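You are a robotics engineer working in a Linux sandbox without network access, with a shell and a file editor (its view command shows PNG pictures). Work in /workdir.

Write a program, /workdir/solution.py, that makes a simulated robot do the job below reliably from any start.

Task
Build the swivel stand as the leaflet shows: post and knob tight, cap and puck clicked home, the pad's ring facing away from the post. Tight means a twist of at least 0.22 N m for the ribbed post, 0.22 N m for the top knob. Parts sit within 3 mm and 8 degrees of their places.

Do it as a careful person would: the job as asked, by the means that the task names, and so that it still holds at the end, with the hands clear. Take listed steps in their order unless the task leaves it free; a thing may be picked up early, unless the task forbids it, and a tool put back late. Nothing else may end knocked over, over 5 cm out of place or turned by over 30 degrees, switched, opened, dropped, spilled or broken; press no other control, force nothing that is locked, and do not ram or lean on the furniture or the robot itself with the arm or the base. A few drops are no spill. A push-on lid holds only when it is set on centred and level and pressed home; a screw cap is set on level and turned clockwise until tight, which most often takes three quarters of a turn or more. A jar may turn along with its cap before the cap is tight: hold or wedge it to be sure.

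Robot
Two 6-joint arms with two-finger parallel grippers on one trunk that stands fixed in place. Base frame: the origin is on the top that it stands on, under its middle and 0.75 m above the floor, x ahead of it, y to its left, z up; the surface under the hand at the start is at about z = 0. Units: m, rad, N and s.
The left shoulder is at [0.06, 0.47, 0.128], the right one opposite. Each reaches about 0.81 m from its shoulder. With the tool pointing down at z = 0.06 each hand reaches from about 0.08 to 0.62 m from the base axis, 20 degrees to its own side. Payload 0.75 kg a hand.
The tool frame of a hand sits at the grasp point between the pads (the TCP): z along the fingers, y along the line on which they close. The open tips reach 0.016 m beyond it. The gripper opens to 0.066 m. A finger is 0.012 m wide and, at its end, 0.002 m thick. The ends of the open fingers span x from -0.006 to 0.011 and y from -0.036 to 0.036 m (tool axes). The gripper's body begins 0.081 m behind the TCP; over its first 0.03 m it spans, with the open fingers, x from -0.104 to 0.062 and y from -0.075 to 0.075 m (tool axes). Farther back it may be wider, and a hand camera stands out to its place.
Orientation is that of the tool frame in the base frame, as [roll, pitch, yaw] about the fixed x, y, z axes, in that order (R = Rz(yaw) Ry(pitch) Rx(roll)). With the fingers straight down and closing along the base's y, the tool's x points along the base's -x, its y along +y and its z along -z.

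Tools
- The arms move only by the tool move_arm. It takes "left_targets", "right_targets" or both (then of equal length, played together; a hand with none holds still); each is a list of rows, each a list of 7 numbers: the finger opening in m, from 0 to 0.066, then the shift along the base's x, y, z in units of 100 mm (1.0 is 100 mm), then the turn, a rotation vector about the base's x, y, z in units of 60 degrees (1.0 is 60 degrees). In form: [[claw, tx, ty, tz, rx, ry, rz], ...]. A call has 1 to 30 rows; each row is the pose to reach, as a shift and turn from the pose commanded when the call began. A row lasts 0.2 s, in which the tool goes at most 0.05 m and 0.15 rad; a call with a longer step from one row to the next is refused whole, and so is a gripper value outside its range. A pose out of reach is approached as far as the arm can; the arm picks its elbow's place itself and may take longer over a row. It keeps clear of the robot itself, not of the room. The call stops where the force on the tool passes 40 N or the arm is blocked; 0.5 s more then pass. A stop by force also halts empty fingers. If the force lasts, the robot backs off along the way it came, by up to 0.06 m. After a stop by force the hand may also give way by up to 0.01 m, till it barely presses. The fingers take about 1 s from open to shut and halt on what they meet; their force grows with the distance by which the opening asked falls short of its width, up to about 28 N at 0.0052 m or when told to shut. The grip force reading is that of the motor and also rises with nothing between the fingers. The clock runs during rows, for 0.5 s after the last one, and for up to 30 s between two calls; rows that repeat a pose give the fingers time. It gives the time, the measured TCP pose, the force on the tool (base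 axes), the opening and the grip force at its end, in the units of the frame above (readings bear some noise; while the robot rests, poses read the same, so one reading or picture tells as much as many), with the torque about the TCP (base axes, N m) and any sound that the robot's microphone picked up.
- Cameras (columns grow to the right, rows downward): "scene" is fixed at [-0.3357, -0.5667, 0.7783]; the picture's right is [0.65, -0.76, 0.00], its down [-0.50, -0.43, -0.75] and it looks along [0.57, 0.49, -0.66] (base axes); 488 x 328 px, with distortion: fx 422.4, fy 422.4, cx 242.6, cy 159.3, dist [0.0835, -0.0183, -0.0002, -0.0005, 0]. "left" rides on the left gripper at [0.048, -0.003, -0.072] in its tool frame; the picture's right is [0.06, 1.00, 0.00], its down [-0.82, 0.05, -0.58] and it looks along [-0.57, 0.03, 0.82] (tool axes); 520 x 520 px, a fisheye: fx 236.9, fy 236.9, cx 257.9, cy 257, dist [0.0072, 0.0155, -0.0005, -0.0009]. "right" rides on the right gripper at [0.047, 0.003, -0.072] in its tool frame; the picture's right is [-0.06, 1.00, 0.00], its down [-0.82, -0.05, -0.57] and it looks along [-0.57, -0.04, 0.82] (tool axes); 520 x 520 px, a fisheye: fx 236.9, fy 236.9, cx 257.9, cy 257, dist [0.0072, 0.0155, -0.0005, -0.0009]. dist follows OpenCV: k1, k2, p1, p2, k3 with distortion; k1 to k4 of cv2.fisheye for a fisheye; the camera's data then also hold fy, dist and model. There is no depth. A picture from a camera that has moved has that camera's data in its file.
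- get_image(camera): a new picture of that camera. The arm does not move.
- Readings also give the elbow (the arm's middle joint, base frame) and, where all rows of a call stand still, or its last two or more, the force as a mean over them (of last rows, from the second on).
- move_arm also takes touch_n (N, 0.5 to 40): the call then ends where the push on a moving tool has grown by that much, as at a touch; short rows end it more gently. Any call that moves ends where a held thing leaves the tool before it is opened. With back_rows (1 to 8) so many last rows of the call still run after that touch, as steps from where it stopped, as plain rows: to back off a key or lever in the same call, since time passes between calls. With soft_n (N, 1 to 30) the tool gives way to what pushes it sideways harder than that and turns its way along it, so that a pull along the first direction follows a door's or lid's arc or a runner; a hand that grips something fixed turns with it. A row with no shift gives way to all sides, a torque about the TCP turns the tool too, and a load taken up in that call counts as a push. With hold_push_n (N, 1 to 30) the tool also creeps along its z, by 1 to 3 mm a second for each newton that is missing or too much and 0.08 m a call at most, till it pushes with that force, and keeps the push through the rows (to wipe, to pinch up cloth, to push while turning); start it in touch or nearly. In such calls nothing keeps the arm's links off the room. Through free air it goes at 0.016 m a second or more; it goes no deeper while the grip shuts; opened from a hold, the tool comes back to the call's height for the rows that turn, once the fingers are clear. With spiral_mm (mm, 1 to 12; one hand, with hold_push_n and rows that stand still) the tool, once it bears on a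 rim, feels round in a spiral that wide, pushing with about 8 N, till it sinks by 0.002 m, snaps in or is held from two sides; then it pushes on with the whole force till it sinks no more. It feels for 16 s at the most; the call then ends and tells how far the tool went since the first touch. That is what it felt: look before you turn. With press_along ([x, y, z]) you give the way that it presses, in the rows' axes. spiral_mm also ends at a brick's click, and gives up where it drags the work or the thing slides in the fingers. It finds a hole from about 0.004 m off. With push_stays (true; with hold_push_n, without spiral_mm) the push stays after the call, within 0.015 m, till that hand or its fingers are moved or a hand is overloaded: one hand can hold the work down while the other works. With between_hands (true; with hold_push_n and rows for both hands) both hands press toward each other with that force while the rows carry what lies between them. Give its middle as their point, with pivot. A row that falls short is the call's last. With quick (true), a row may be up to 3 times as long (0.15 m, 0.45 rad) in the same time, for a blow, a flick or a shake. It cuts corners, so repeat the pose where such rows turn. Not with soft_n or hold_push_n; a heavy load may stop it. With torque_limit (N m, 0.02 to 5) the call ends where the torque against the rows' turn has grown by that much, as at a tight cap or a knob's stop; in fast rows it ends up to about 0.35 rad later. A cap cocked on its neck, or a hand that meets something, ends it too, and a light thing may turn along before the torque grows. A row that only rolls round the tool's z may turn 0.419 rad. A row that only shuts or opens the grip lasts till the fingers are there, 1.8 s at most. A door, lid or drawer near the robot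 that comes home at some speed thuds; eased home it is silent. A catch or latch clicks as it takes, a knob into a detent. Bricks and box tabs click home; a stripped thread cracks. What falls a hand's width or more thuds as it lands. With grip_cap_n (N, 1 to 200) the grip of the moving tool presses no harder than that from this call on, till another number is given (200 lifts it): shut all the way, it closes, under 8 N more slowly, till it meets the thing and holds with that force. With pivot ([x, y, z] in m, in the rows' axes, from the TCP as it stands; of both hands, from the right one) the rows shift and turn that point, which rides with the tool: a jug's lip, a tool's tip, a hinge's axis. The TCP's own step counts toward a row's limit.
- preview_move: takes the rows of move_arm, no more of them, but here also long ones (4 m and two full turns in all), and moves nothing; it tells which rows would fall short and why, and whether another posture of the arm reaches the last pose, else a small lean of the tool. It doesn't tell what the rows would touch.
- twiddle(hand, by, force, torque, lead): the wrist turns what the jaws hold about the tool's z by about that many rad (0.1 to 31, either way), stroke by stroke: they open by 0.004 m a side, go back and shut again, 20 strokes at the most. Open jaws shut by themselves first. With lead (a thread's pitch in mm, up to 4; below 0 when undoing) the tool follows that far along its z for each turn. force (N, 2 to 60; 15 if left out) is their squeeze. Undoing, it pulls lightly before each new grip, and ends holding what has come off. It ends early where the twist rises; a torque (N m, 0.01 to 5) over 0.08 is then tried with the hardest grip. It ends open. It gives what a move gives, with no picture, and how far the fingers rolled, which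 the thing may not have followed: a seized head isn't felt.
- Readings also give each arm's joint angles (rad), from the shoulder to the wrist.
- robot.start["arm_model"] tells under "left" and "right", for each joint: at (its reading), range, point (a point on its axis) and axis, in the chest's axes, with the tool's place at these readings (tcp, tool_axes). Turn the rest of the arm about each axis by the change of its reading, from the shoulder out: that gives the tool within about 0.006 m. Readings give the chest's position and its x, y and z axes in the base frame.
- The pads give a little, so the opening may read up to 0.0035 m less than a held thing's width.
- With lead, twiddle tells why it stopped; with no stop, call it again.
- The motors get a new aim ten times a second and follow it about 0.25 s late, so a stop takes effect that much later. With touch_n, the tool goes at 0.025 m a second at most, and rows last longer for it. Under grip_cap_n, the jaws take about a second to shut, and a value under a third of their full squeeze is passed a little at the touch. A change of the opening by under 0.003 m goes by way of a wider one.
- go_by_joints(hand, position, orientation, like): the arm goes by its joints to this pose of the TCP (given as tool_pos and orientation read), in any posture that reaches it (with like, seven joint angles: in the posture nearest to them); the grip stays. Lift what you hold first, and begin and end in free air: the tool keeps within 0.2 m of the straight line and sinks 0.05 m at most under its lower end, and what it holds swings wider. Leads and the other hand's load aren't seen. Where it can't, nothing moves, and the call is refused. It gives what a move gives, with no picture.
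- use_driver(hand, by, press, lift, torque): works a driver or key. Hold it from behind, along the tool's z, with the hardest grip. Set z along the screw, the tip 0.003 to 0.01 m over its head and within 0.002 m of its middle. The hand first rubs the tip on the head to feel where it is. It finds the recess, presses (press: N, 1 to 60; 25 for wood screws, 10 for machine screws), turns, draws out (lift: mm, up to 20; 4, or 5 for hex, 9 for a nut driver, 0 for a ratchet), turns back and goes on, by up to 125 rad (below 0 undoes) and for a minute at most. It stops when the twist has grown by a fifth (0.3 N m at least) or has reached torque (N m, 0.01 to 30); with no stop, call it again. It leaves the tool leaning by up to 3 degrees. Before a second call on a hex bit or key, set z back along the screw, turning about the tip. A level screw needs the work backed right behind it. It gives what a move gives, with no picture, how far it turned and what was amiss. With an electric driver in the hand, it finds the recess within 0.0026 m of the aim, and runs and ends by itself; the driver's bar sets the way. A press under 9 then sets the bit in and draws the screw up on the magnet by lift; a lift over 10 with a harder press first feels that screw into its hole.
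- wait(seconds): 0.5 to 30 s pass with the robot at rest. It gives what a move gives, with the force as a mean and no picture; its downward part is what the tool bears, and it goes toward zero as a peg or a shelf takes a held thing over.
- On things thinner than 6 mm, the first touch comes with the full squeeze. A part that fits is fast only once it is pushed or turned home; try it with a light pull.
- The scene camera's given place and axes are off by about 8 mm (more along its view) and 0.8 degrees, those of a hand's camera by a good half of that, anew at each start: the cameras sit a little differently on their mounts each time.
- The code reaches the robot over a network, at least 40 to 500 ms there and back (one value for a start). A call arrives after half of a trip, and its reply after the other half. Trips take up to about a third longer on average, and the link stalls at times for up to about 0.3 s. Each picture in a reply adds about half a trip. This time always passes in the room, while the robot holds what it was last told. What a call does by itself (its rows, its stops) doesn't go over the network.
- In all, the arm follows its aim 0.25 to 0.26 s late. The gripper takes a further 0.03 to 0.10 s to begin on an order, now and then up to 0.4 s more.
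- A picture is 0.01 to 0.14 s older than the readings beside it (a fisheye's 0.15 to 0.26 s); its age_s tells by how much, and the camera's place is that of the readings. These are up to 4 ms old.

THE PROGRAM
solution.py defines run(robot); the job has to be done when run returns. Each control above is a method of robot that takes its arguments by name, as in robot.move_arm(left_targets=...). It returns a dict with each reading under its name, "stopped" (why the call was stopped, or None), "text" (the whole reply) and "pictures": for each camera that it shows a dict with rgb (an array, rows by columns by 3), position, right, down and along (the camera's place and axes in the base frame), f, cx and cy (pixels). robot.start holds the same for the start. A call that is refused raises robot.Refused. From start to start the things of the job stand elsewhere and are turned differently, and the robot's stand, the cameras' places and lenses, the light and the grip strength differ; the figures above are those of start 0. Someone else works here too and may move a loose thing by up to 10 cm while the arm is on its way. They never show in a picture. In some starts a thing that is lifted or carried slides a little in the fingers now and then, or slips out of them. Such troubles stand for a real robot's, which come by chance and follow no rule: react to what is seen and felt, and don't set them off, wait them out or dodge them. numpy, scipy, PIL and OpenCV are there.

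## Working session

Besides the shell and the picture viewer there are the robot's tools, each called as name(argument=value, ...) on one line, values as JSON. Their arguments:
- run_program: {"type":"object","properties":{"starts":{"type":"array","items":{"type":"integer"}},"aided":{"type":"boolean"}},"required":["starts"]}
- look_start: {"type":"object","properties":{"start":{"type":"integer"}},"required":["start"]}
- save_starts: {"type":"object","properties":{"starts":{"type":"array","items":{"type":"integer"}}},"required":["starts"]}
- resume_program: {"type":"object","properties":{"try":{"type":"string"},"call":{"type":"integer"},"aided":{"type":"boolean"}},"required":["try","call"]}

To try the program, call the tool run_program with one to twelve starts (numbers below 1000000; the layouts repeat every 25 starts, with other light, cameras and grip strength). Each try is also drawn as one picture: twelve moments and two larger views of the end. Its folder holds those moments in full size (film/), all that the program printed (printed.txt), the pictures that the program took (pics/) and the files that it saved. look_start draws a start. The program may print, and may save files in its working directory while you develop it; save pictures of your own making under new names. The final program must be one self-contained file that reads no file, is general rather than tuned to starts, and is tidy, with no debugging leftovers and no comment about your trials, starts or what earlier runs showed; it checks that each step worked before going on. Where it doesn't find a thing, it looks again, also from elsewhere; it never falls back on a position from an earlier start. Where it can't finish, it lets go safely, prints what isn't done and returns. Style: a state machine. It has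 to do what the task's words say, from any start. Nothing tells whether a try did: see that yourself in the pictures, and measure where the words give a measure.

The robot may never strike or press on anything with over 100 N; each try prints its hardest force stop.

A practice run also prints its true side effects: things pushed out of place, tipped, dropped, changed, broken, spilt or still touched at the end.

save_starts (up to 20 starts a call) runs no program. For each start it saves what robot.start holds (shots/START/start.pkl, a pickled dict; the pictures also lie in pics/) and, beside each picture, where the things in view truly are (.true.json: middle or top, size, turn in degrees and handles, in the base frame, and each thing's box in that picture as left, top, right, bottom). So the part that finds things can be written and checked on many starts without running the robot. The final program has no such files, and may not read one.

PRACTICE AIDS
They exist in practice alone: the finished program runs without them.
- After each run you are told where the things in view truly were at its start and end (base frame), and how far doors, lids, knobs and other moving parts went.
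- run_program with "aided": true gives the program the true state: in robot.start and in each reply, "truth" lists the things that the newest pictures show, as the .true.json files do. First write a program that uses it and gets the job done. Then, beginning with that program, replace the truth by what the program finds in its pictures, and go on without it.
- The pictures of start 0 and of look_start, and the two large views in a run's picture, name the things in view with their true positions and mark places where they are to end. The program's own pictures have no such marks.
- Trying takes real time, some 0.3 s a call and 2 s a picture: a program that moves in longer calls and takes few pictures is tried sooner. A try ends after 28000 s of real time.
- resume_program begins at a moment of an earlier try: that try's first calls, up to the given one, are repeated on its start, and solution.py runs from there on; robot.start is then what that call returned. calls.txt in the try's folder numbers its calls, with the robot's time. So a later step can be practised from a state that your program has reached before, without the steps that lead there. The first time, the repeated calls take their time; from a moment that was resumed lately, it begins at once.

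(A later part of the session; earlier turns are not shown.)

```bash
cd /workdir && cat src/c_vision.py src/d_arm.py
```

```text
# ---------------------------------------------------------------- hand cameras

# Corners of a finger's outline in the tool frame, for the finger at +y with the gripper shut.
FINGER = np.array([[19.58, 27.51, -41.62], [8.69, 0.2, 16.09], [-1.31, -0.14, 15.26], [-30.49, 8.08, -63.94],
                   [-18.64, 7.22, -45.38], [-20.05, 8.39, -74.71]]) * MM
FINGER_EDGES = ((0, 1, 0.4, 0.95, 16), (1, 2, 0.15, 0.85, 6), (2, 3, 0.03, 0.85, 20), (4, 5, 0.5, 0.85, 6))
FINGER_COVER = np.array([[11.5, -1.5, 18], [-2, -1.7, 16], [-30, 6, -64], [-20, 6, -75], [20, 80, -75],
                         [33, 80, -38], [25, 19, -33]]) * MM


@dataclass(eq=False)
class Body:
    """A rigid thing: its solids, and its pose on its parent (the table, another body or an arm)."""
    kind: str
    solids: list
    local: np.ndarray
    parent: object = None
    slot: slice = None
    missed: bool = False

    def rests_on(self, other):
        """Whether it is the other body or is carried by it."""
        return self is other or isinstance(self.parent, Body) and self.parent.rests_on(other)

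    @property
    def T(self):
        return self.parent.T @ self.local if self.parent else self.local

    @cached_property
    def corners(self):
        return corners(self.solids)

    def effect(self):
        return adjoint(self.T)

    def correct(self, step):
        self.local = self.local @ pose(step[:3], turn(step[3:]))


class Lens:
    """A fisheye lens."""

    def __init__(self, picture):
        self.f, self.centre = picture["f"], np.array([picture["cx"], picture["cy"]])
        self.angle = np.linspace(0, 2.0, 801)
        self.radius = self.f * self.angle * np.polyval([*picture["dist"][::-1], 1], self.angle ** 2)

    def project(self, points):
        off_axis = np.maximum(norm(points[..., :2]), 1e-12)
        radius = np.interp(np.arctan2(off_axis, points[..., 2]), self.angle, self.radius)
        return self.centre + points[..., :2] * (radius / off_axis)[..., None]

    def rays(self, pixels):
        offset = pixels - self.centre
        angle = np.interp(norm(offset), self.radius, self.angle)[..., None]
        return np.concatenate([unit(offset) * np.sin(angle), np.cos(angle)], -1)


def sample(image, pixels, how=cv2.INTER_LINEAR):
    """The image's values at pixels of any array shape."""
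    flat = pixels.reshape(-1, 2).astype(np.float32)
    grid = np.zeros((len(flat) // 256 + 1, 256, 2), np.float32)
    grid.reshape(-1, 2)[:len(flat)] = flat
    values = cv2.remap(image, grid, None, how).reshape(-1, *image.shape[2:])
    return values[:len(flat)].reshape(*pixels.shape[:-1], *image.shape[2:])


def finger_points(corners, opening, side):
    return (corners + [0, opening / 2, 0]) * [1, side, 1]


def find_mount(picture, given, opening):
    """The camera's true pose in the tool frame, from where the fingers' outlines lie in its picture."""
    lens, blue = Lens(picture), picture["rgb"][..., 2].astype(np.float32)
    points, tangents = [], []
    for side in (1, -1):
        corners = finger_points(FINGER, opening, side)
        for a, b, first, last, count in FINGER_EDGES:
            points += [corners[a] + t * (corners[b] - corners[a]) for t in np.linspace(first, last, count)]
            tangents += [side * (corners[b] - corners[a])] * count
    points, tangents = np.array(points), np.array(tangents)

    def outline(twist, shift=0.0):
        return lens.project(apply(inverse(nudged(given, twist)), points + shift))

    twist, prior = np.zeros(6), np.diag(1 / np.repeat([4 * MM, 0.006], 3) ** 2)
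    outward = unit(outline(twist, 1e-3 * tangents) - outline(twist))[:, ::-1] * [-1, 1]
    shifts = np.array(list(itertools.product(np.arange(-14, 15) * MM, repeat=3)))
    pixels, soft = outline(twist, -shifts[:, None]), cv2.GaussianBlur(np.minimum(blue, 120), (0, 0), 2)
    twist[:3] = shifts[(sample(soft, pixels + 3 * outward) - sample(soft, pixels - 3 * outward)).sum(1).argmax()]
    sharp = cv2.GaussianBlur(blue, (0, 0), 0.7)
    for reach in (10, 6, 3, 2):
        track = outline(twist)[:, None] + np.arange(-reach, reach + 0.01, 0.25)[:, None] * outward[:, None]
        slope = sample(sharp, track + 0.75 * outward[:, None]) - sample(sharp, track - 0.75 * outward[:, None])
        found = track[np.arange(len(track)), slope.argmax(1)]
        for _ in range(6):
            errors = ((outline(twist) - found) * outward).sum(1) / 0.4
            J = np.array([((outline(twist + d) - outline(twist)) * outward).sum(1) / 0.4e-6 for d in np.eye(6) * 1e-6])
            weighted = J * (slope.max(1) > 20) / (1 + errors ** 2)
            twist = twist - np.linalg.solve(weighted @ J.T + prior, weighted @ errors + prior @ twist)
    return nudged(given, twist)


def free_view(lens, mount, opening, shape):
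    """Which pixels of a hand's camera show the room and not the hand itself."""
    rows, columns = np.indices(shape)
    off_centre = np.hypot(columns - lens.centre[0], rows - lens.centre[1]) / lens.f
    free = ((off_centre < 1.135) & (rows < 445 - 0.0011 * (columns - lens.centre[0]) ** 2)).astype(np.uint8)
    free[:3] = free[:, :3] = free[:, -3:] = 0
    for side in (1, -1):
        corners = apply(inverse(mount), finger_points(FINGER_COVER, opening, side))
        outline = np.linspace(corners, np.roll(corners, -1, 0), 12, axis=1).reshape(-1, 3)
        cv2.fillPoly(free, [lens.project(outline).round().astype(np.int32)], 0)
    return free


class Photo:
    """A hand camera's picture, in colours relative to the table's, and where it is free of the hands."""

    def __init__(self, rgb, arm):
        self.arm, self.q, self.lens = arm, arm.q, arm.lens
        self.rgb = rgb  # DEV
        self.free = free_view(arm.lens, arm.mount, arm.width, rgb.shape[:2])
        seen = rgb[::3, ::3][self.free[::3, ::3] > 0].astype(np.float32)
        blue = seen[(seen[:, 2] > 1.25 * seen[:, 0]) & (seen[:, 1] > 1.15 * seen[:, 0]) & (seen[:, 2] > 80)]
        table = np.percentile(blue, 60, axis=0) if len(blue) > 50 else (110, 155, 185)
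        self.grey_ratio = float(table[2] / table[0])
        self.colour = cv2.GaussianBlur(rgb.astype(np.float32) / np.float32(table), (0, 0), 0.6)

    @property
    def camera(self):
        return self.arm.true_pose(self.q) @ self.arm.mount

    @cached_property
    def clutter(self):
        """How surely (0 to 1) each pixel shows something other than the bare table."""
        red, _, blue = cv2.split(self.colour)
        bare = ((red < 1.2 * blue) & (red > 0.7 * blue) & (blue > 0.6) & (self.free > 0)).astype(np.float32)
        weight = cv2.blur(bare, (61, 61))
        red, blue = (c * (weight + 0.02) / (cv2.blur(c * bare, (61, 61)) + 0.02) for c in (red, blue))
        greyness = (red / (blue + 0.01) - 1) / (self.grey_ratio - 1)
        return np.clip(np.maximum((greyness - 0.2) / 0.25, (0.56 - blue) / 0.14), 0, 1)

    def blank_out(self, points):
        """Leave out what a convex thing with these points covers."""
        sights = unit(apply(inverse(self.camera), points))
        pixels = self.lens.project(sights[sights[:, 2] > 0.1]).round().astype(np.int32)
        if len(pixels) > 2:
            outline = [cv2.convexHull(pixels)]
            cv2.polylines(cv2.fillPoly(self.free, outline, 0), outline, True, 0, 3)

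    def shows(self, pixels):
        return sample(self.free, pixels, cv2.INTER_NEAREST) > 0

    def shows_plainly(self, bodies):
        points = np.vstack([apply(inverse(self.camera) @ body.T, body.corners) for body in bodies])
        return (self.shows(self.lens.project(points)) & (norm(points) < 0.45)).mean() > 0.6


def cast(bodies, origin, rays):
    """Depth, paint and solid number of what each ray meets first among the bodies."""
    depth, paint, number = np.full(len(rays), np.inf), np.zeros(len(rays), int), np.zeros(len(rays), int)
    for k, (body, solid) in enumerate(((b, s) for b in bodies for s in b.solids), 1):
        T = body.T @ solid.frame
        middle = T[:3, 3] + T[:3, 2] * (solid.low + solid.high) / 2 - origin
        bound = solid.half @ solid.half + (solid.high - solid.low) ** 2 / 4
        near = np.flatnonzero((rays @ middle) ** 2 > middle @ middle - bound)
        if len(near):
            d, p = solid.cast((origin - T[:3, 3]) @ T[:3, :3], rays[near] @ T[:3, :3])
            first = d < depth[near]
            depth[near[first]], paint[near[first]], number[near[first]] = d[first], p[first], k
    return depth, paint, number


@dataclass
class Edges:
    """Points of a body's outline, each with the plane through the camera in which it was seen."""
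    points: np.ndarray
    planes: np.ndarray
    weights: np.ndarray
    expected: float
    codes: np.ndarray = None  # DEV

    def errors(self, camera, T):
        """In pixels."""
        return (unit(apply(inverse(camera) @ T, self.points)) * self.planes).sum(1)

    def matched(self, camera, T, within):
        """The weight of the points within so many pixels; close up, where bevels show, more is allowed."""
        nearness = np.maximum(1, 0.15 / norm(apply(inverse(camera) @ T, self.points)))
        return self.weights @ (abs(self.errors(camera, T)) < within * nearness)

    def normal_equations(self, camera, T, scale):
        """Robust least squares for a twist of the body; scale is the error (pixels) still trusted."""
        levers = self.points @ T[:3, :3].T
        sights = levers + T[:3, 3] - camera[:3, 3]
        pull = self.planes @ camera[:3, :3].T / norm(sights)[:, None]
        errors = (sights * pull).sum(1)
        J = np.hstack([pull, cross(levers, pull)])
        weighted = J.T * (self.weights / (1 + (errors / scale) ** 2) ** 2 / max(scale, 0.8) ** 2)
        return weighted @ J, weighted @ errors

    def bias(self, camera, T, focal):
        """Covariance of the error in the pose that blur and glare cause, however many points there are."""
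        points = apply(T, self.points)
        sight, radius = points.mean(0) - camera[:3, 3], norm(points - points.mean(0)).mean() + MM
        pixel = norm(sight) / focal
        C = np.diag(np.repeat([0.2 * pixel, 0.3 * pixel / radius], 3) ** 2)
        C[:3, :3] += np.outer(sight, sight) * (0.4 * pixel / radius) ** 2
        return C


def agreement(views, bodies, within=1.0, least=10.0):
    """The share of the bodies' outline that was seen where it is expected; nan if too little is in view.
    Views are the edges found in each of some photos."""
    matched = [sum(edges[body].matched(photo.camera, body.T, within) for body in bodies) for photo, edges in views.items()]
    expected = np.array([sum(edges[body].expected for body in bodies) for edges in views.values()])
    if expected.sum() < least:
        return np.nan
    return np.sqrt(expected) @ (matched / np.maximum(expected, 6.0)) / (np.sqrt(expected).sum() + 1e-9)


def find_edges(photo, wanted, bodies, reach):
    """Look for the outlines of the wanted bodies up to reach pixels from where they are expected."""
    camera = photo.camera
    eye, lens, rows = camera[:3, 3], photo.lens, []
    codes = []  # DEV
    for k, body in enumerate(wanted):
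        seen_from = inverse(camera) @ body.T
        for solid in body.solids:
            local_eye = apply(inverse(body.T @ solid.frame), eye)
            for shape in filter(None, (solid, solid.hole)):
                marks = shape.marks(local_eye, 3.5 * norm(local_eye - UP * solid.high) / lens.f)
                places, tangents = shape.points(marks)
                rows.append(np.c_[places, apply(seen_from, places), tangents @ seen_from[:3, :3].T,
                                  np.full(len(marks), k)])
                codes.append(np.c_[marks, np.full((len(marks), 2), [body.solids.index(solid), shape is not solid])])  # DEV
    rows = np.vstack(rows)
    codes = np.vstack(codes)[photo.shows(lens.project(rows[:, 3:6]))]  # DEV
    rows = rows[photo.shows(lens.project(rows[:, 3:6]))]
    pixels = lens.project(rows[:, 3:6])
    along = unit(lens.project(rows[:, 3:6] + 1e-4 * rows[:, 6:9]) - pixels)
    across = along[:, ::-1] * [1, -1]

    flanks = lens.rays(np.vstack([pixels - 0.7 * across, pixels + 0.7 * across])) @ camera[:3, :3].T
    depth, paint, number = (a.reshape(2, -1) for a in cast(bodies, eye, flanks))
    distance = norm(rows[:, 3:6])
    keep = (paint[0] != paint[1]) & (depth.min(0) > distance * 0.96 - 2 * MM) & (depth.min(0) < distance + 4 * MM)
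    keep |= (number[0] != number[1]) & (abs(depth.min(0) - distance) < 2 * MM) & (depth.max(0) > distance + 1.5 * MM)
    shade = np.where(depth[0] < depth[1], -0.1, 0.1)[keep, None]
    rows, pixels, along, across, paint = rows[keep], pixels[keep], along[keep], across[keep], paint[:, keep]
    codes = codes[keep]  # DEV
    contrast = np.where((paint[0] == paint[1])[:, None], shade, COLOURS[paint[1]] - COLOURS[paint[0]])
    worth = np.clip(norm(contrast) / 0.8, 0.25, 1) * np.where(paint.sum(0) == STEEL_SIDE + TABLE, 0.3, 1)

    offsets = np.arange(-reach - 1, reach + 1.01, 0.5)
    track = pixels[:, None] + offsets[:, None] * across[:, None]
    profile = sum(sample(photo.colour, track + d * along[:, None], cv2.INTER_CUBIC) for d in (-1, 0, 1)) / 3
    slope = profile[:, 2:] - profile[:, :-2]
    strength = norm(slope)
    # A shadow may turn the contrast round within one paint, and leave only the hue to tell a thing from the table.
    either_way = 0.7 * np.equal(*(paint + 1) // 2)[:, None]
    hue = (np.sign(paint[1]) - np.sign(paint[0]))[:, None] * (slope @ (0.7, 0, -0.7))
    right_way = np.clip(2.5 * np.maximum((slope * unit(contrast)[:, None]).sum(2), hue) / (strength + 1e-9), either_way, 1)
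    before, at, after = strength[:, :-2], strength[:, 1:-1], strength[:, 2:]
    merit = (np.sqrt(at) * right_way[:, 1:-1] * np.exp(-0.7 * (offsets[2:-2] / reach) ** 2)
             * ((at >= before) & (at > after) & (at > 0.012) & photo.shows(track[:, 2:-2])))
    best = np.arange(len(rows)), merit.argmax(1)
    bend = np.minimum(before[best] - 2 * at[best] + after[best], -1e-9)
    offset = offsets[2:-2][best[1]] + np.clip(0.25 * (before[best] - after[best]) / bend, -0.5, 0.5)
    found = pixels + offset[:, None] * across
    planes = cross(lens.rays(found - along / 2), lens.rays(found + along / 2))
    planes /= (planes * lens.rays(found + across)).sum(1)[:, None]
    weights = worth * np.minimum(1, at[best] / (0.06 * worth + 0.01)) * (merit[best] > 0)

    edges = {}
    for k, body in enumerate(wanted):
        own = rows[:, 9] == k
        hit = own & (weights > 0)
        edges[body] = Edges(rows[hit, :3], planes[hit], weights[hit], worth[own].sum())
        edges[body].codes = codes[hit]  # DEV
    return edges


# ---------------------------------------------------------------- arms

SLACK = np.array([4.0, 12.5, 6, 3, 3.5, 6]) * 1e-3
STIFFNESS = np.array([120.0, 210, 190, 25, 50, 20])
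SHOULDER_ONLY = np.eye(6)[1]
TOUCH = 8.5
ROW_SHIFT, ROW_TURN, ROW_ROLL, MAX_ROWS = 0.046, 0.138, 0.38, 30


class Setback(Exception):
    """A step did not go as planned; the state machine looks again and tries anew."""


def camera_pose(picture):
    u, _, v = np.linalg.svd(np.stack([picture["right"], picture["down"], picture["along"]], 1))
    return pose(picture["position"], u @ v)


class Arm:
    """One arm: its readings, the errors between them and the truth, and the play that friction causes."""
    kind, parent, anchored, hover = "arm", None, False, 0.0

    def __init__(self, robot, hand, sounds):
        self.robot, self.hand, self.sounds, self.slot = robot, hand, sounds, None
        self.offsets, self.drift, self.base = np.zeros(6), np.zeros(6), np.eye(4)
        self.read(robot.start)
        picture = robot.start["pictures"][hand]
        self.mount = find_mount(picture, inverse(forward(hand, self.q)) @ camera_pose(picture), self.width)
        self.lens = Lens(picture)
        self.view = free_view(self.lens, self.mount, OPEN, picture["rgb"].shape[:2])
        self.aim, self.opening = self.q.copy(), OPEN
        self.bias, self.slack = np.zeros(6), SLACK.copy()

    # ---- from readings to the truth

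    def true_pose(self, q):
        return self.base @ forward(self.hand, q + self.offsets + self.drift)

    def joints(self, T):
        """The joint readings at which the tool truly is at T."""
        return joints_for(self.hand, inverse(self.base) @ T) - self.offsets - self.drift

    def margin(self, T):
        """How far (rad) the tightest joint is from its limit; below zero T is out of reach."""
        q = self.joints(T)
        return min((q - JOINT_MIN).min(), (JOINT_MAX - q).min())

    def effect(self, q=None):
        _, axes, points = joint_axes(self.hand, (self.q if q is None else q) + self.offsets + self.drift)
        joints = adjoint(self.base) @ np.vstack([cross(points, axes).T, axes.T])
        return np.hstack([joints, joints, adjoint(self.base @ pose(SHOULDER[self.hand]))])

    def correct(self, step):
        shoulder = SHOULDER[self.hand]
        self.offsets, self.drift = self.offsets + step[:6], self.drift + step[6:12]
        self.base = self.base @ pose(shoulder + step[12:15], turn(step[15:])) @ pose(-shoulder)
        self.T = self.true_pose(self.q)

    def listen(self, reply):
        self.sounds.extend(re.findall("snap|pop", str(reply.get("heard"))))

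    def read(self, reply):
        R = Rotation.from_euler("xyz", reply[f"{self.hand}_orientation"]).as_matrix()
        self.reply, self.width = reply, reply[f"{self.hand}_grip_width"]
        self.listen(reply)
        self.q = joints_for(self.hand, pose(reply[f"{self.hand}_tool_pos"], R))
        self.T = self.true_pose(self.q)

    def photograph(self):
        reply = self.robot.get_image(camera=self.hand)
        self.listen(reply)
        return Photo(reply["pictures"][self.hand]["rgb"], self)

    # ---- moving

    def timed(self, aims, pace):
        """Rows of joint angles along a polyline of aims, eased at both ends."""
        aims = np.vstack([self.aim, aims])
        poses = [forward(self.hand, aim) for aim in aims]
        steps = np.array([twist_between(a, b) for a, b in zip(poses, poses[1:])])
        times = np.r_[0, np.cumsum(np.maximum(norm(steps[:, :3]) / ROW_SHIFT, norm(steps[:, 3:]) / ROW_TURN) + 1e-9)]
        speeds = np.ones(1)
        while speeds.sum() * 0.2 * pace < times[-1]:
            ramp = np.arange(len(speeds) + 1)
            speeds = np.minimum(1 + 2 * np.minimum(ramp, ramp[::-1]), 5)
        marks = np.cumsum(speeds) / speeds.sum() * times[-1]
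        return list(np.stack([np.interp(marks, times, column) for column in aims.T], 1))

    def play(self, rows):
        for first in range(0, len(rows), MAX_ROWS):
            start, part = forward(self.hand, self.aim), rows[first:first + MAX_ROWS]
            twists = np.array([twist_between(start, forward(self.hand, aim)) for aim in part])
            targets = np.c_[np.full(len(part), self.opening), twists[:, :3] * 10, twists[:, 3:] / (60 * DEG)]
            self.read(self.robot.move_arm(**{f"{self.hand}_targets": targets.tolist()}))
            self.aim = part[-1].copy()
            if self.reply["stopped"] or f"{self.hand} hand out of reach" in self.reply["text"]:
                self.aim, self.anchored = self.q + self.bias, False
                raise Setback(f"the {self.hand} arm {self.reply['stopped'] or 'fell short'}")

    def follow(self, path, pace=1.0, free=True):
        """Take the joints through the path, each led by its friction. In free air that lead is then learnt
        from where they got to, and taken off again so that they don't creep."""
        start, place, aim, aims = self.q, self.q, self.aim, []
        heading = np.zeros(6)
        for q in path:
            moves = abs(q - place) > (1e-6 if q is path[-1] else 0.003)
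            heading = np.where(moves, np.sign(q - place), heading)
            lead = self.bias + heading * self.slack
            if not aims:
                aims.append(np.where(moves, place + lead, aim))
            place, aim = np.where(moves, q, place), np.where(moves, q + lead, aim)
            aims.append(aim)
        self.play(self.timed(aims, pace) + ([aim, aim, aim - heading * self.slack] if free else [aim]))
        if free and self.reply[f"{self.hand}_force"][2] > TOUCH:
            raise Setback(f"the {self.hand} hand rests on something")
        if free:
            surprise, long_way = (place - self.q) * abs(heading), min(1.0, abs(self.q - start).max() / 0.3)
            self.bias += surprise * (0.4 + 0.6 * long_way)
            self.slack = np.clip(self.slack + heading * surprise * 0.4 * (1 - long_way), 0.3 * SLACK, 2.2 * SLACK)

    def line(self, q, T):
        """Joint angles along the way from the posture q to the pose T: straight but for the even turning of the
        waist and the wrist."""
        goal, even = self.joints(T), np.array([1, 0, 0, 0, 0, 1])
        ends = [self.true_pose(end * (1 - even)) for end in (q, goal)]
        twist, way = twist_between(*ends), goal - q
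        count = int(max(norm(twist[:3]) / 0.02, norm(twist[3:]) / 0.1, abs(way[0]) / 0.05, abs(way[5]) / 0.15)) + 1
        return [self.joints(nudged(ends[0], share * twist)) + even * (q + share * way)
                for share in np.arange(1, count + 1) / count]

    def go(self, *poses, pace=1.0, free=True):
        path = [self.q]
        for T in poses:
            path += self.line(path[-1], T)
        self.follow(path[1:], pace, free)

    def trim(self, q, T, point, level, exact=()):
        """The joint steps from q that bring a point of the tool to its place at T. Each joint that moves
        lands a little off, so as few as will do are moved."""
        now = self.true_pose(q)
        here = pose(apply(now, point), now[:3, :3])
        weights = 1 / np.array([0.2 * MM, 0.2 * MM, level, 0.008, 0.008, 0.008])
        J = weights[:, None] * (adjoint(pose(-here[:3, 3])) @ self.effect(q)[:, :6])
        error = weights * twist_between(here, pose(apply(T, point), T[:3, :3]))
        loaded = np.clip((self.aim - self.q - self.bias) / self.slack, -1, 1)
        rough, choices = np.isin(range(6), exact, invert=True), []
        for used in itertools.product((0, 1), repeat=6):
            if any(used * rough):
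                step = np.linalg.lstsq(J * used, error, rcond=1e-9)[0] * used
                scatter = used * rough * norm(J.T) * (0.5e-3 + 0.06 * self.slack * abs(np.sign(step) - loaded))
                choices.append((norm(J @ step - error) ** 2 + norm(scatter) ** 2, step))
        return min(choices, key=lambda choice: choice[0])[1]

    def is_at(self, q, T, point, within, level):
        now = self.true_pose(q)
        error = apply(now, point) - apply(T, point)
        return norm(error[:2]) < within and abs(error[2]) < level and norm(twist_between(now, T)[3:]) < 0.02

    def settle(self, T, point, within, level):
        for _ in range(6):
            if self.is_at(self.q, T, point, within, level):
                return
            self.follow([self.q + self.trim(self.q, T, point, level * 0.2 * MM / within)])

    def swung(self, q, point, height):
        """The posture in which the shoulder alone has brought a point of the tool to that height."""
        for _ in range(3):
            place = apply(self.true_pose(q), point)
            q = q + SHOULDER_ONLY * (place[2] - height) / norm(place[:2] - SHOULDER[self.hand][:2])
        return q

    def approach(self, T, point, height):
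        """Go straight to that height above T, on the arc along which the shoulder swings down to it."""
        self.go(self.true_pose(self.swung(self.joints(T), point, apply(T, point)[2] + height)), pace=0.4)

    def swing_down(self, point, height):
        """Lower by one joint, so that the way is the same however friction delays it."""
        self.follow([self.swung(self.q, point, height)], pace=0.15, free=False)

    def swing_on(self, point, height):
        """Carry on a swing down; as the joint is already led by its friction, the way is exact."""
        aim = self.aim + self.swung(self.q, point, height) - self.q
        self.play(self.timed([aim], 0.15) + [aim])

    def swing_to(self, point, height):
        for _ in range(3):
            if abs(apply(self.T, point)[2] - height) > 1.2 * MM:
                self.follow([self.swung(self.q, point, height)], pace=0.15)

    def swing_up(self, point, height):
        for _ in range(5):
            if apply(self.T, point)[2] < height:
                self.follow([self.swung(self.q, point, height + 3 * MM)], pace=0.3)

    def line_up(self, T, point, within):
        """Trim the other joints until a swing of the shoulder will bring the point to its place at T."""
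        level = apply(T, point)[2]
        for attempt in range(8):
            self.swing_up(point, level + 2 * MM)
            q = self.swung(self.q, point, level)
            if self.is_at(q, T, point, within * (1 + attempt / 6), MM):
                return
            step = self.trim(q, T, point, 0.2 * MM, exact=[1]) * (1 - SHOULDER_ONLY)
            sink = apply(self.T, point)[2] - apply(self.true_pose(self.q + step), point)[2]
            if abs(sink) > 8 * MM or abs(step).max() > 0.05:
                self.approach(T, point, 7 * MM)
            else:
                self.swing_up(point, level + MM + sink)
                self.follow([self.q + step])

    def press(self, force):
        """Push straight down on what the hand rests on, with about that force and no other load."""
        roll = self.aim[5]
        aim = self.q + self.bias - jacobian(self.hand, self.q + self.offsets)[2] * force / STIFFNESS
        self.play(self.timed([np.r_[aim[:5], roll if force else aim[5]]], 0.3))

    def sink(self, depth):
        """Go down by that much, or until a touch."""
        rows = [[self.opening, 0, 0, -10 * way, 0, 0, 0] for way in np.linspace(0, depth, MAX_ROWS)]
        self.read(self.robot.move_arm(**{f"{self.hand}_targets": rows}, touch_n=TOUCH))
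        self.aim = self.q + self.bias

    @property
    def roll(self):
        """The wrist's angle, clockwise from above."""
        return SIDE[self.hand] * self.aim[5]

    def roll_to(self, angle, pace=1.0):
        """Turn the wrist alone; gives the torque (N m) that then holds it back."""
        count = int(abs(angle - self.roll) / (ROW_ROLL * pace)) + 1
        self.play(np.linspace(self.aim, np.r_[self.aim[:5], SIDE[self.hand] * angle], count + 1)[1:])
        return self.reply[f"{self.hand}_torque"][2]

    def open_to(self, opening):
        self.opening = float(np.clip(opening, 0, OPEN))
        self.play([self.aim] * 2)

    def anchor(self):
        """Command the present pose outright, so that the aim is known exactly."""
        T = forward(self.hand, self.aim)
        self.read(self.robot.go_by_joints(hand=self.hand, position=T[:3, 3].tolist(),
                                          orientation=Rotation.from_matrix(T[:3, :3]).as_euler("xyz").tolist(),
                                          like=np.insert(self.aim, 2, 0).tolist()))
        self.anchored = True
```

```bash
cd /workdir && cat src/e_world.py src/f_find.py
```

```text
# ---------------------------------------------------------------- what is known of the scene

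TABLE_LOW, TABLE_HIGH = np.array([-0.05, -0.60]), np.array([0.71, 0.61])
DRIFT = np.array([1.0, 1.2, 1.2, 2.5, 2.5, 2.5]) * 1e-3
ARM_PRIOR = np.r_[0.012, 0.012, 0.012, 0.045, 0.03, 0.035, DRIFT, [6 * MM] * 3, 0.004, 0.004, 0]
PINCH = np.array([3.0, 0, 11]) * MM
# How a part may have moved in the fingers between two looks, in the tool's axes.
SLIP = np.array([0.6 * MM, 0.15 * MM, 0.6 * MM, 0.3 * DEG, 1.5 * DEG, 0.3 * DEG])
SEEN = 0.4
SCENERY = ("leaflet", "holder")
FIXTURES = ((np.zeros(2), 0.06), (SHOULDER["left"][:2], 0.10), (SHOULDER["right"][:2], 0.10))


def spread(sideways, yaw=0.0, height=0.0, tilt=0.0):
    """Standard deviations of a pose, from mm and degrees."""
    return np.r_[np.array([sideways, sideways, height]) * MM, np.array([tilt, tilt, yaw]) * DEG]


def covariance(node, sigma):
    """Of a node's unknowns. A body's spread is given in its parent's axes, a held one's about the finger tips."""
    axes = np.eye(len(sigma))
    if isinstance(node, Body):
        axes = adjoint(inverse(node.local) @ pose(PINCH if isinstance(node.parent, Arm) else node.local[:3, 3]))
    return axes @ np.diag(sigma ** 2) @ axes.T


def strayed(body):
    """Poses on its parent to which a body may have moved a short way, and the spread about each."""
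    if isinstance(body.parent, Arm):
        slips = [(0, 0, a) for a in (0, 10, -10, 20, -20)] + [(4, 0, 0), (-4, 0, 0), (0, 4, 0), (0, -4, 0)]
        moves = [pose(PINCH + np.array([x, 0, z]) * MM, ry(a * DEG)) @ pose(-PINCH) for x, z, a in slips]
        return [move @ body.local for move in moves], 4 * SLIP
    if not body.parent:
        shifts = itertools.product((-8 * MM, 0, 8 * MM), (-8 * MM, 0, 8 * MM), [0])
        return [shifted(body.local, shift) for shift in shifts], spread(5, 8)
    if body.kind == "collar":
        return [body.local @ pose(R=rz(a * DEG)) for a in range(0, 360, 10)], spread(0.7, 6, 1, 1)
    if body.kind in ("pad", "link"):
        lean = rx if body.kind == "pad" else ry
        return [body.local @ pose(R=lean(a * DEG)) for a in (0, 3, -3, 7, -7)], spread(0.7, 2, 2, 2)
    return [], None


def on_free_table(points):
    inside = ((points[..., :2] > TABLE_LOW) & (points[..., :2] < TABLE_HIGH)).all(-1)
    return inside & np.all([norm(points[..., :2] - middle) > radius for middle, radius in FIXTURES], axis=0)


def ground(camera, rays, height):
    """Where rays of the camera meet a level plane."""
    rays = rays @ camera[:3, :3].T
    return camera[:3, 3] + rays * ((height - camera[2, 3]) / np.minimum(rays[..., 2:], -0.05))


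def small_blobs(photo):
    """Rays to the middles of the small things that stand free on the table, and their likely heights."""
    count, labels, stats, middles = cv2.connectedComponentsWithStats((photo.clutter > 0.5).astype(np.uint8))
    cut = np.bincount(labels[cv2.erode(photo.free, np.ones((5, 5), np.uint8)) == 0], minlength=count) > 0
    camera, rays = photo.camera, photo.lens.rays(middles)
    places = ground(camera, rays, 7 * MM)
    distance = norm(places - camera[:3, 3])
    size = stats[:, 2:4].max(1) * distance / photo.lens.f
    dark = np.bincount(labels.ravel(), photo.colour[..., 0].ravel()) < 0.85 * stats[:, 4]
    good = (~cut & (size > 0.016) & (size < 0.058) & (stats[:, 4] > 0.4 * stats[:, 2] * stats[:, 3])
            & (distance < 1.8 * camera[2, 3]) & on_free_table(places))
    return rays[good], np.where(dark, 15 * MM, 9 * MM)[good, None]


class World:
    """The bodies, and one Kalman filter over their poses and the arms' errors."""

    def __init__(self, arms):
        self.arms, self.bodies, self.nodes, self.P, self.last_view = arms, [], [], np.zeros((0, 0)), {}
        for arm in arms:
            self.reset(arm, ARM_PRIOR)

    def reset(self, node, sigma):
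        if node not in self.nodes:
            node.slot = slice(len(self.P), len(self.P) + len(sigma))
            self.nodes, self.P = self.nodes + [node], np.pad(self.P, (0, len(sigma)))
        self.P[node.slot], self.P[:, node.slot] = 0, 0
        self.loosen(node, sigma)

    def loosen(self, node, sigma):
        self.P[node.slot, node.slot] += covariance(node, sigma)

    def group(self, body):
        return [other for other in self.bodies if other.rests_on(body)]

    def lumped(self, body):
        """The body and what it carries, as one."""
        return Body(body.kind, [s.moved(inverse(body.T) @ b.T) for b in self.group(body) for s in b.solids], body.T)

    def without(self, bodies):
        return [other for other in self.bodies if not any(other.rests_on(body) for body in bodies)]

    def put(self, body, parent, local, sigma):
        body.parent, body.local, body.missed = parent, local, False
        if body not in self.bodies:
            self.bodies.append(body)
        self.reset(body, sigma)

    def missed(self):
        return [body for body in self.bodies if body.missed]

    def lose(self, body):
        """The body is to be sought on the table; till it is found, the hands keep clear of where it was."""
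        self.put(body, None, standing(body.T) if isinstance(body.parent, Arm) else body.T, spread(4, 4))
        body.missed = True

    def effect(self, node, *posture):
        """The twist of a node, about the base's origin, for each of the filter's unknowns."""
        J = self.effect(node.parent) if node.parent else np.zeros((6, len(self.P)))
        J[:, node.slot] = node.effect(*posture)
        return J

    def correct(self, step):
        for node in self.nodes:
            node.correct(step[node.slot])

    def step(self, H, g, gone):
        """One Gauss-Newton step of an update that has already gone some way from the prior."""
        step = -np.linalg.solve(np.eye(len(g)) + self.P @ H, self.P @ g + gone)
        self.correct(step)
        return gone + step

    def calibrate(self, photos):
        """Find the arms' errors roughly, so that blobs seen in several photos fall on the same spots."""
        blobs = [small_blobs(photo) for photo in photos]
        source = np.repeat(np.arange(len(photos)), [len(rays) for rays, _ in blobs])
        gone = np.zeros(len(self.P))
        for scale in np.geomspace(30 * MM, 5 * MM, 24):
            places, J = [], []
            for photo, (rays, heights) in zip(photos, blobs):
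                camera, effect = photo.camera, self.effect(photo.arm, photo.q)
                for place in ground(camera, rays, heights):
                    sight = place - camera[:3, 3]
                    places.append(place[:2])
                    J.append(np.c_[np.eye(2), -sight[:2] / sight[2]] @ np.c_[np.eye(3), -skew(place)] @ effect)
            places, J = np.array(places), np.array(J)
            pairs = (source[:, None] != source) / (1 + (norm(places[:, None] - places) / scale) ** 2) ** 3
            pairs /= np.sqrt(np.outer(1 + pairs.sum(1), 1 + pairs.sum(1))) * (scale / 7) ** 2
            coupling = np.diag(pairs.sum(1)) - pairs
            H = sum(J[:, k].T @ coupling @ J[:, k] for k in (0, 1))
            gone = self.step(H, sum(J[:, k].T @ coupling @ places[:, k] for k in (0, 1)), gone)
        self.P = np.linalg.solve(np.eye(len(H)) + self.P @ H / 16, self.P)

    def forget(self, slot, kept, C):
        """Keep only a share of what is known of some unknowns, whose covariance is C when nothing is."""
        self.P[slot] *= kept
        self.P[:, slot] *= kept
        self.P[slot, slot] += C * (1 - kept ** 2)

    def wander(self, photo):
        """The part of an arm's error that hangs on its posture is forgotten as the arm moves on."""
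        arm = photo.arm
        kept = 0.97 * np.exp(-norm(photo.q - self.last_view.get(arm, np.inf)) / 0.4)
        self.forget(slice(arm.slot.start + 6, arm.slot.start + 12), kept, np.diag(DRIFT ** 2))
        arm.correct(np.r_[np.zeros(6), (kept - 1) * arm.drift, np.zeros(6)])
        self.last_view[arm] = photo.q

    def rattle(self, body, seat, play, kept=0.8):
        """The body may have moved within its play about its seat."""
        self.forget(body.slot, kept, covariance(body, play))
        body.local = nudged(seat, kept * twist_between(seat, body.local))

    def align(self, photos, doubtful):
        """Move everything onto the edges of the bodies not in doubt; gives the way gone, its weight and the views."""
        gone, present = np.zeros(len(self.P)), self.without(self.missed())
        for reach in (8, 4, 2):
            views = {photo: find_edges(photo, present, present, reach) for photo in photos}
            for _ in range(3):
                H, g = self.evidence(views, self.without(doubtful + self.missed()), reach / 2)
                gone = self.step(H, g, gone)
        return gone, H, views

    def absorb(self, photos, guesses=None, doubted=None):
        """Update everything from photos of one moment; gives the agreement of each body together with what it
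        carries. Guesses are further poses to try for bodies that are doubted or don't look as expected."""
        for photo in photos:
            self.wander(photo)
        gone, H, views = self.align(photos, [])
        present = [body for body in self.without(self.missed()) if body.kind not in SCENERY]
        plain = [body for body in present if isinstance(body.parent, Arm)
                 or any(photo.shows_plainly(self.group(body)) for photo in photos)]
        guesses = {body: strayed(body) for body in plain} | (guesses or {})
        suspects = [body for body in present if body in guesses and guesses[body][0]
                    and (body is doubted or agreement(views, self.group(body)) < 0.58)]
        if suspects:
            self.correct(-gone)
            gone = self.align(photos, suspects)[0]
            absent = [body for body in suspects if self.refit(photos, body, *guesses[body]) < 0.3]
            self.correct(-gone)
            gone, H, views = self.align(photos, absent)
        self.P = np.linalg.solve(np.eye(len(H)) + self.P @ H, self.P)
        self.P = (self.P + self.P.T) / 2
        seen = {body: agreement(views, self.group(body)) for body in present}
        for body in plain:
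            body.missed = not body.parent and agreement(views, self.group(body), least=20) < 0.25
        trace_photo(views, seen)  # DEV
        return {body: seen.get(body, 0.0) for body in self.bodies}

    def refit(self, photos, body, starts, sigma):
        """Fit a body and what it carries to the photos from each start, and move it if one of them does clearly
        better than its present pose. Gives the best agreement."""
        group, present, fits = self.group(body), body.local, []
        near = [other for other in self.without(self.missed()) if norm(other.T[:2, 3] - body.T[:2, 3]) < 0.15]
        for start in [present] + starts:
            body.local = start
            prior = self.P[body.slot, body.slot] if start is present else covariance(body, sigma)
            gone = np.zeros(6)
            for reach in (10, 5, 2):
                views = {photo: find_edges(photo, group, near, reach) for photo in photos}
                for _ in range(2):
                    H, g = self.evidence(views, group, reach / 2)
                    step = -np.linalg.solve(np.eye(6) + prior @ H[body.slot, body.slot], prior @ g[body.slot] + gone)
                    body.correct(step)
                    gone += step
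            tipped = norm(twist_between(present, body.local)[3:]) * isinstance(body.parent, Arm)
            fits.append((agreement(views, group, least=0) - 0.4 * tipped, body.local))
        score, best = max(fits, key=lambda fit: fit[0])
        body.local = present
        if 1 - score > 0.8 * (1 - max(SEEN, fits[0][0])):
            return fits[0][0]
        note("      refit", body.kind, fits[0][0], score, twist_between(present, best) * 1e3)  # DEV
        self.put(body, body.parent, best, sigma / 2)
        return score

    def evidence(self, views, bodies, scale):
        H, g = np.zeros_like(self.P), np.zeros(len(self.P))
        for photo, edges in views.items():
            camera, camera_effect = photo.camera, self.effect(photo.arm, photo.q)
            for body in bodies:
                outline, T = edges[body], body.T
                if len(outline.points) > 5:
                    A = adjoint(pose(-T[:3, 3])) @ (self.effect(body) - camera_effect)
                    own_H, own_g = outline.normal_equations(camera, T, scale)
                    soften = np.linalg.inv(np.eye(6) + own_H @ outline.bias(camera, T, photo.lens.f))
                    H, g = H + A.T @ soften @ own_H @ A, g + A.T @ soften @ own_g
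        return H, g


# ---------------------------------------------------------------- finding parts on the table

CELL = 2 * MM
# The turns (degrees) at which a kind's footprint is sought, and further ones that give the same footprint.
FOOTPRINT_TURNS = {"collar": range(0, 360, 10), "link": range(0, 180, 6), "socket": range(0, 180, 30),
                   "holder": range(0, 180, 6), "leaflet": range(-20, 21, 2)}
ALIASES = {"plate": range(0, 90, 15), "stand": range(0, 360, 15), "link": (0, 180), "holder": (0, 180),
           "socket": (0, 45, 90, 135)}
WHITE_TO_TABLE = 1.25
TALL = ("cradle", "socket", "post")


def hidden_by(bodies, photo):
    """Which pixels of the photo the bodies cover."""
    camera, size = photo.camera, photo.free.shape[0]
    pixels = np.indices((size // 2, size // 2))[::-1].reshape(2, -1).T * 2 + 0.5
    depth = cast(bodies, camera[:3, 3], photo.lens.rays(pixels) @ camera[:3, :3].T)[0]
    covered = np.isfinite(depth).astype(np.uint8).reshape(size // 2, -1)
    return cv2.dilate(cv2.resize(covered, (size, size), interpolation=cv2.INTER_NEAREST), np.ones((5, 5), np.uint8))


def corners(solids):
    return np.vstack([apply(s.frame, list(itertools.product(*np.c_[-s.half, s.half], (s.low, s.high)))) for s in solids])


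def turned_on_table(solids, yaw):
    """The pose in which the thing stands on the table's origin with its middle."""
    points = corners(solids)
    return pose(R=rz(yaw)) @ pose((points.min(0) + points.max(0)) * [-0.5, -0.5, 0])


def footprint(solids, T):
    """A template that rewards clutter under the thing and bare table round it."""
    half = int(abs(apply(T, corners(solids))[:, :2]).max() / CELL) + 6
    grid = (np.indices((2 * half + 1,) * 2).reshape(2, -1).T - half) * CELL
    depth = cast([Body("", solids, T)], 20 * UP, unit(np.c_[grid, np.full(len(grid), -20.0)]))[0]
    inside = np.isfinite(depth).reshape(2 * half + 1, -1).astype(np.float32)
    near, far = (cv2.dilate(inside, cv2.getStructuringElement(cv2.MORPH_ELLIPSE, (n, n))) for n in (3, 11))
    return (inside / inside.sum() - (far - near) / (far - near).sum()) / 2


def dimmest(body, bodies, photos):
    """The least brightness in the photos of a disc's top, against that of the table round it."""
    ring, ratios = np.array([rz(a * DEG)[:, 0] for a in range(0, 360, 15)]), [1.0]
    top, beside = apply(body.T, (6 * ring + 12 * UP) * MM), apply(body.T, 32 * MM * ring)
    for photo in photos:
        eye, levels = photo.camera[:3, 3], []
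        for points in (top, beside):
            pixels = photo.lens.project(apply(inverse(photo.camera), points))
            plain = (photo.shows(pixels) & (cast(bodies, eye, unit(points - eye))[0] > norm(points - eye) - 0.01)
                     & ((sample(photo.clutter, pixels) > 0.5) == (points is top)))
            levels += [np.median(sample(photo.colour, pixels)[plain, 2])] if plain.mean() > 0.5 else []
        if len(levels) == 2 and unit(eye - body.T[:3, 3])[2] > 0.3:
            ratios.append(levels[0] / levels[1] / WHITE_TO_TABLE)
    return min(ratios)


def ring_is_in_front(pad, photos):
    """Whether the pad's ring is on the face where it is taken to be; near and square views count most."""
    middle, circle = 76 * MM * UP, np.array([ry(a * DEG)[:, 0] for a in range(0, 360, 15)])
    spots, votes = middle + np.arange(8, 32)[:, None, None] * MM * circle, 0
    for photo in photos:
        eye = apply(inverse(pad.T), photo.camera[:3, 3]) - middle
        pixels = photo.lens.project(apply(inverse(photo.camera) @ pad.T, spots))
        levels = sample(photo.colour, pixels)[..., 0]
        ring_shows = np.median(levels.max(0)) > 1.4 * np.median(levels)
        weight = (eye[1] / (eye @ eye)) ** 2 * photo.shows(pixels).mean() ** 8
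        votes += weight if ring_shows == (eye[1] < 0) else -weight
    return votes > 0


class Search:
    """Looks for parts in what some photos show besides the bodies already known."""

    def __init__(self, known, photos):
        self.known, self.photos = known, photos
        self.cameras = {photo: photo.camera for photo in photos}
        self.open = {photo: photo.free & ~hidden_by(known, photo) for photo in photos}
        self.low, self.high = self.occupancy(5 * MM), self.occupancy(18 * MM)

    def occupancy(self, height):
        """A plan of the table at that height: 1 for clutter, -1 for none and 0 where no photo tells."""
        grid = np.stack(np.meshgrid(*map(np.arange, TABLE_LOW, TABLE_HIGH, (CELL, CELL)), [height], indexing="ij"), -1)[:, :, 0]
        total = weights = 0
        for photo, camera in self.cameras.items():
            points = apply(inverse(camera), grid)
            pixels = photo.lens.project(points)
            weight = sample(self.open[photo], pixels, cv2.INTER_NEAREST) * np.minimum(camera[2, 3] / norm(points), 0.85) ** 4
            total, weights = total + weight * sample(photo.clutter, pixels), weights + weight
        sure = np.clip((total / (weights + 1e-9) - 0.55) / 0.25, -1, 1)
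        return (sure * np.minimum(1, weights / 0.08) * on_free_table(grid)).astype(np.float32)

    def guesses(self, kind, solids, count):
        plan, yaws = self.high if kind in TALL else self.low, np.array(FOOTPRINT_TURNS.get(kind, (0,))) * DEG
        aliases = ALIASES.get("stand" if kind == "plate" and len(solids) > len(SHAPES[kind]) else kind, (0,))
        matches = np.array([cv2.filter2D(plan, -1, footprint(solids, turned_on_table(solids, yaw)),
                                         borderType=cv2.BORDER_CONSTANT) for yaw in yaws])
        best = matches.max(0)
        for _ in range(count):
            row, column = np.unravel_index(best.argmax(), best.shape)
            if best[row, column] < 0.35:
                return
            yaw, place = yaws[matches[:, row, column].argmax()], np.r_[TABLE_LOW + CELL * np.array([row, column]), 0]
            yield [Body(kind, solids, shifted(turned_on_table(solids, yaw + a * DEG), place)) for a in aliases]
            cv2.circle(best, (int(column), int(row)), 10, 0, -1)

    def best_photos(self, body, count=4):
        def merit(photo):
            sight = apply(inverse(self.cameras[photo]), body.T[:3, 3] + [[0, 0, 0.01], [0.012, 0, 0], [-0.006, 0.01, 0], [-0.006, -0.01, 0]])
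            return sample(self.open[photo], photo.lens.project(sight), cv2.INTER_NEAREST).mean() ** 2 / norm(sight[0])
        return [photo for photo in sorted(self.photos, key=merit, reverse=True)[:count] if merit(photo) > 0]

    def fit(self, body):
        """Slide and turn the body onto the edges near it; gives how well it then explains the photos."""
        photos, prior = self.best_photos(body), np.diag(spread(6, 15) ** 2)
        bodies = [body] + [other for other in self.known if norm(other.T[:2, 3] - body.T[:2, 3]) < 0.25]
        for reach in (6, 3, 2):
            views = {photo: find_edges(photo, [body], bodies, reach) for photo in photos}
            for _ in range(3):
                terms = [edges[body].normal_equations(self.cameras[photo], body.T, reach / 2) for photo, edges in views.items()]
                H, g = sum((t[0] for t in terms), np.zeros((6, 6))), sum((t[1] for t in terms), np.zeros(6))
                body.local = nudged(body.local, -np.linalg.solve(np.eye(6) + prior @ H, prior @ g))
        outline = np.mean([agreement({photo: views[photo]}, [body], 1.5, 0) for photo in photos] or 0)
        paint = np.mean([self.likeness(body, photo) for photo in photos] or 0)
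        body.detail = outline, paint  # DEV
        return (outline + paint) / 2

    def likeness(self, body, photo):
        """How well (0 to 1) the colours on and round the body suit its paints."""
        camera = self.cameras[photo]
        outline = photo.lens.project(apply(inverse(camera) @ body.T, body.corners))
        low, high = (np.clip(a, 0, len(photo.free) - 1).astype(int) for a in (outline.min(0) - 7, outline.max(0) + 7))
        window = np.s_[low[1]:high[1] + 1, low[0]:high[0] + 1]
        pixels = np.mgrid[window][::-1].transpose(1, 2, 0)
        paint = cast([body], camera[:3, 3], photo.lens.rays(pixels.reshape(-1, 2)) @ camera[:3, :3].T)[1].reshape(pixels.shape[:2])
        red, green, blue = cv2.split(photo.colour[window])
        clutter, usable = photo.clutter[window], self.open[photo][window] > 0
        near, far = (cv2.dilate((paint > 0).astype(np.uint8), np.ones((n, n), np.uint8)) > 0 for n in (3, 11))
        dark, reddish = np.clip((0.95 - red) / 0.2, 0, 1), np.clip(red / (green + 0.01) - 1.8, 0, 1)
        bright = np.clip((red - 0.6) / 0.3, 0, 1) * clutter * (1 - reddish)
        white = np.exp(-0.5 * ((blue - 1.13) / 0.14) ** 2)
        suits = np.select([(paint == DARK) | (paint == DARK_SIDE), paint == WHITE, paint == STEEL, paint == RED, paint >= CREAM],
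                          [dark, bright * (0.4 + 0.6 * white), bright * (1 - 0.3 * white), reddish, bright], -1)
        on, beside = usable & (suits >= 0), usable & far & ~near
        return suits[on].sum() / (on.sum() + 1) * (1 - clutter[beside].sum() / (beside.sum() + 1))

    def find(self, wanted, least):
        """A pose for as many of the wanted bodies as can be made out with at least that score."""
        spots, fits = [], {}
        for kind, solids in {body.kind: body.solids for body in wanted}.items():
            for trials in self.guesses(kind, solids, len(wanted) + 3):
                score, body = max(((self.fit(body), body) for body in trials), key=lambda fit: fit[0])
                spot = next((k for k, p in enumerate(spots) if norm(p - body.T[:2, 3]) < 0.02), len(spots))
                spots[spot:spot + 1] = spots[spot:spot + 1] or [body.T[:2, 3]]
                if score > fits.get((kind, spot), (least,))[0]:
                    fits[kind, spot] = score, body.T
        scores = np.array([[fits.get((body.kind, k), (0,))[0] for k in range(len(spots))] for body in wanted])
        self.fits = fits  # DEV
        note("   search", [(wanted[i].kind, round(float(scores[i, k]), 2)) for i, k in zip(*linear_sum_assignment(-scores))])  # DEV
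        return {i: fits[wanted[i].kind, k][1] for i, k in zip(*linear_sum_assignment(-scores)) if scores[i, k] > 0}
```

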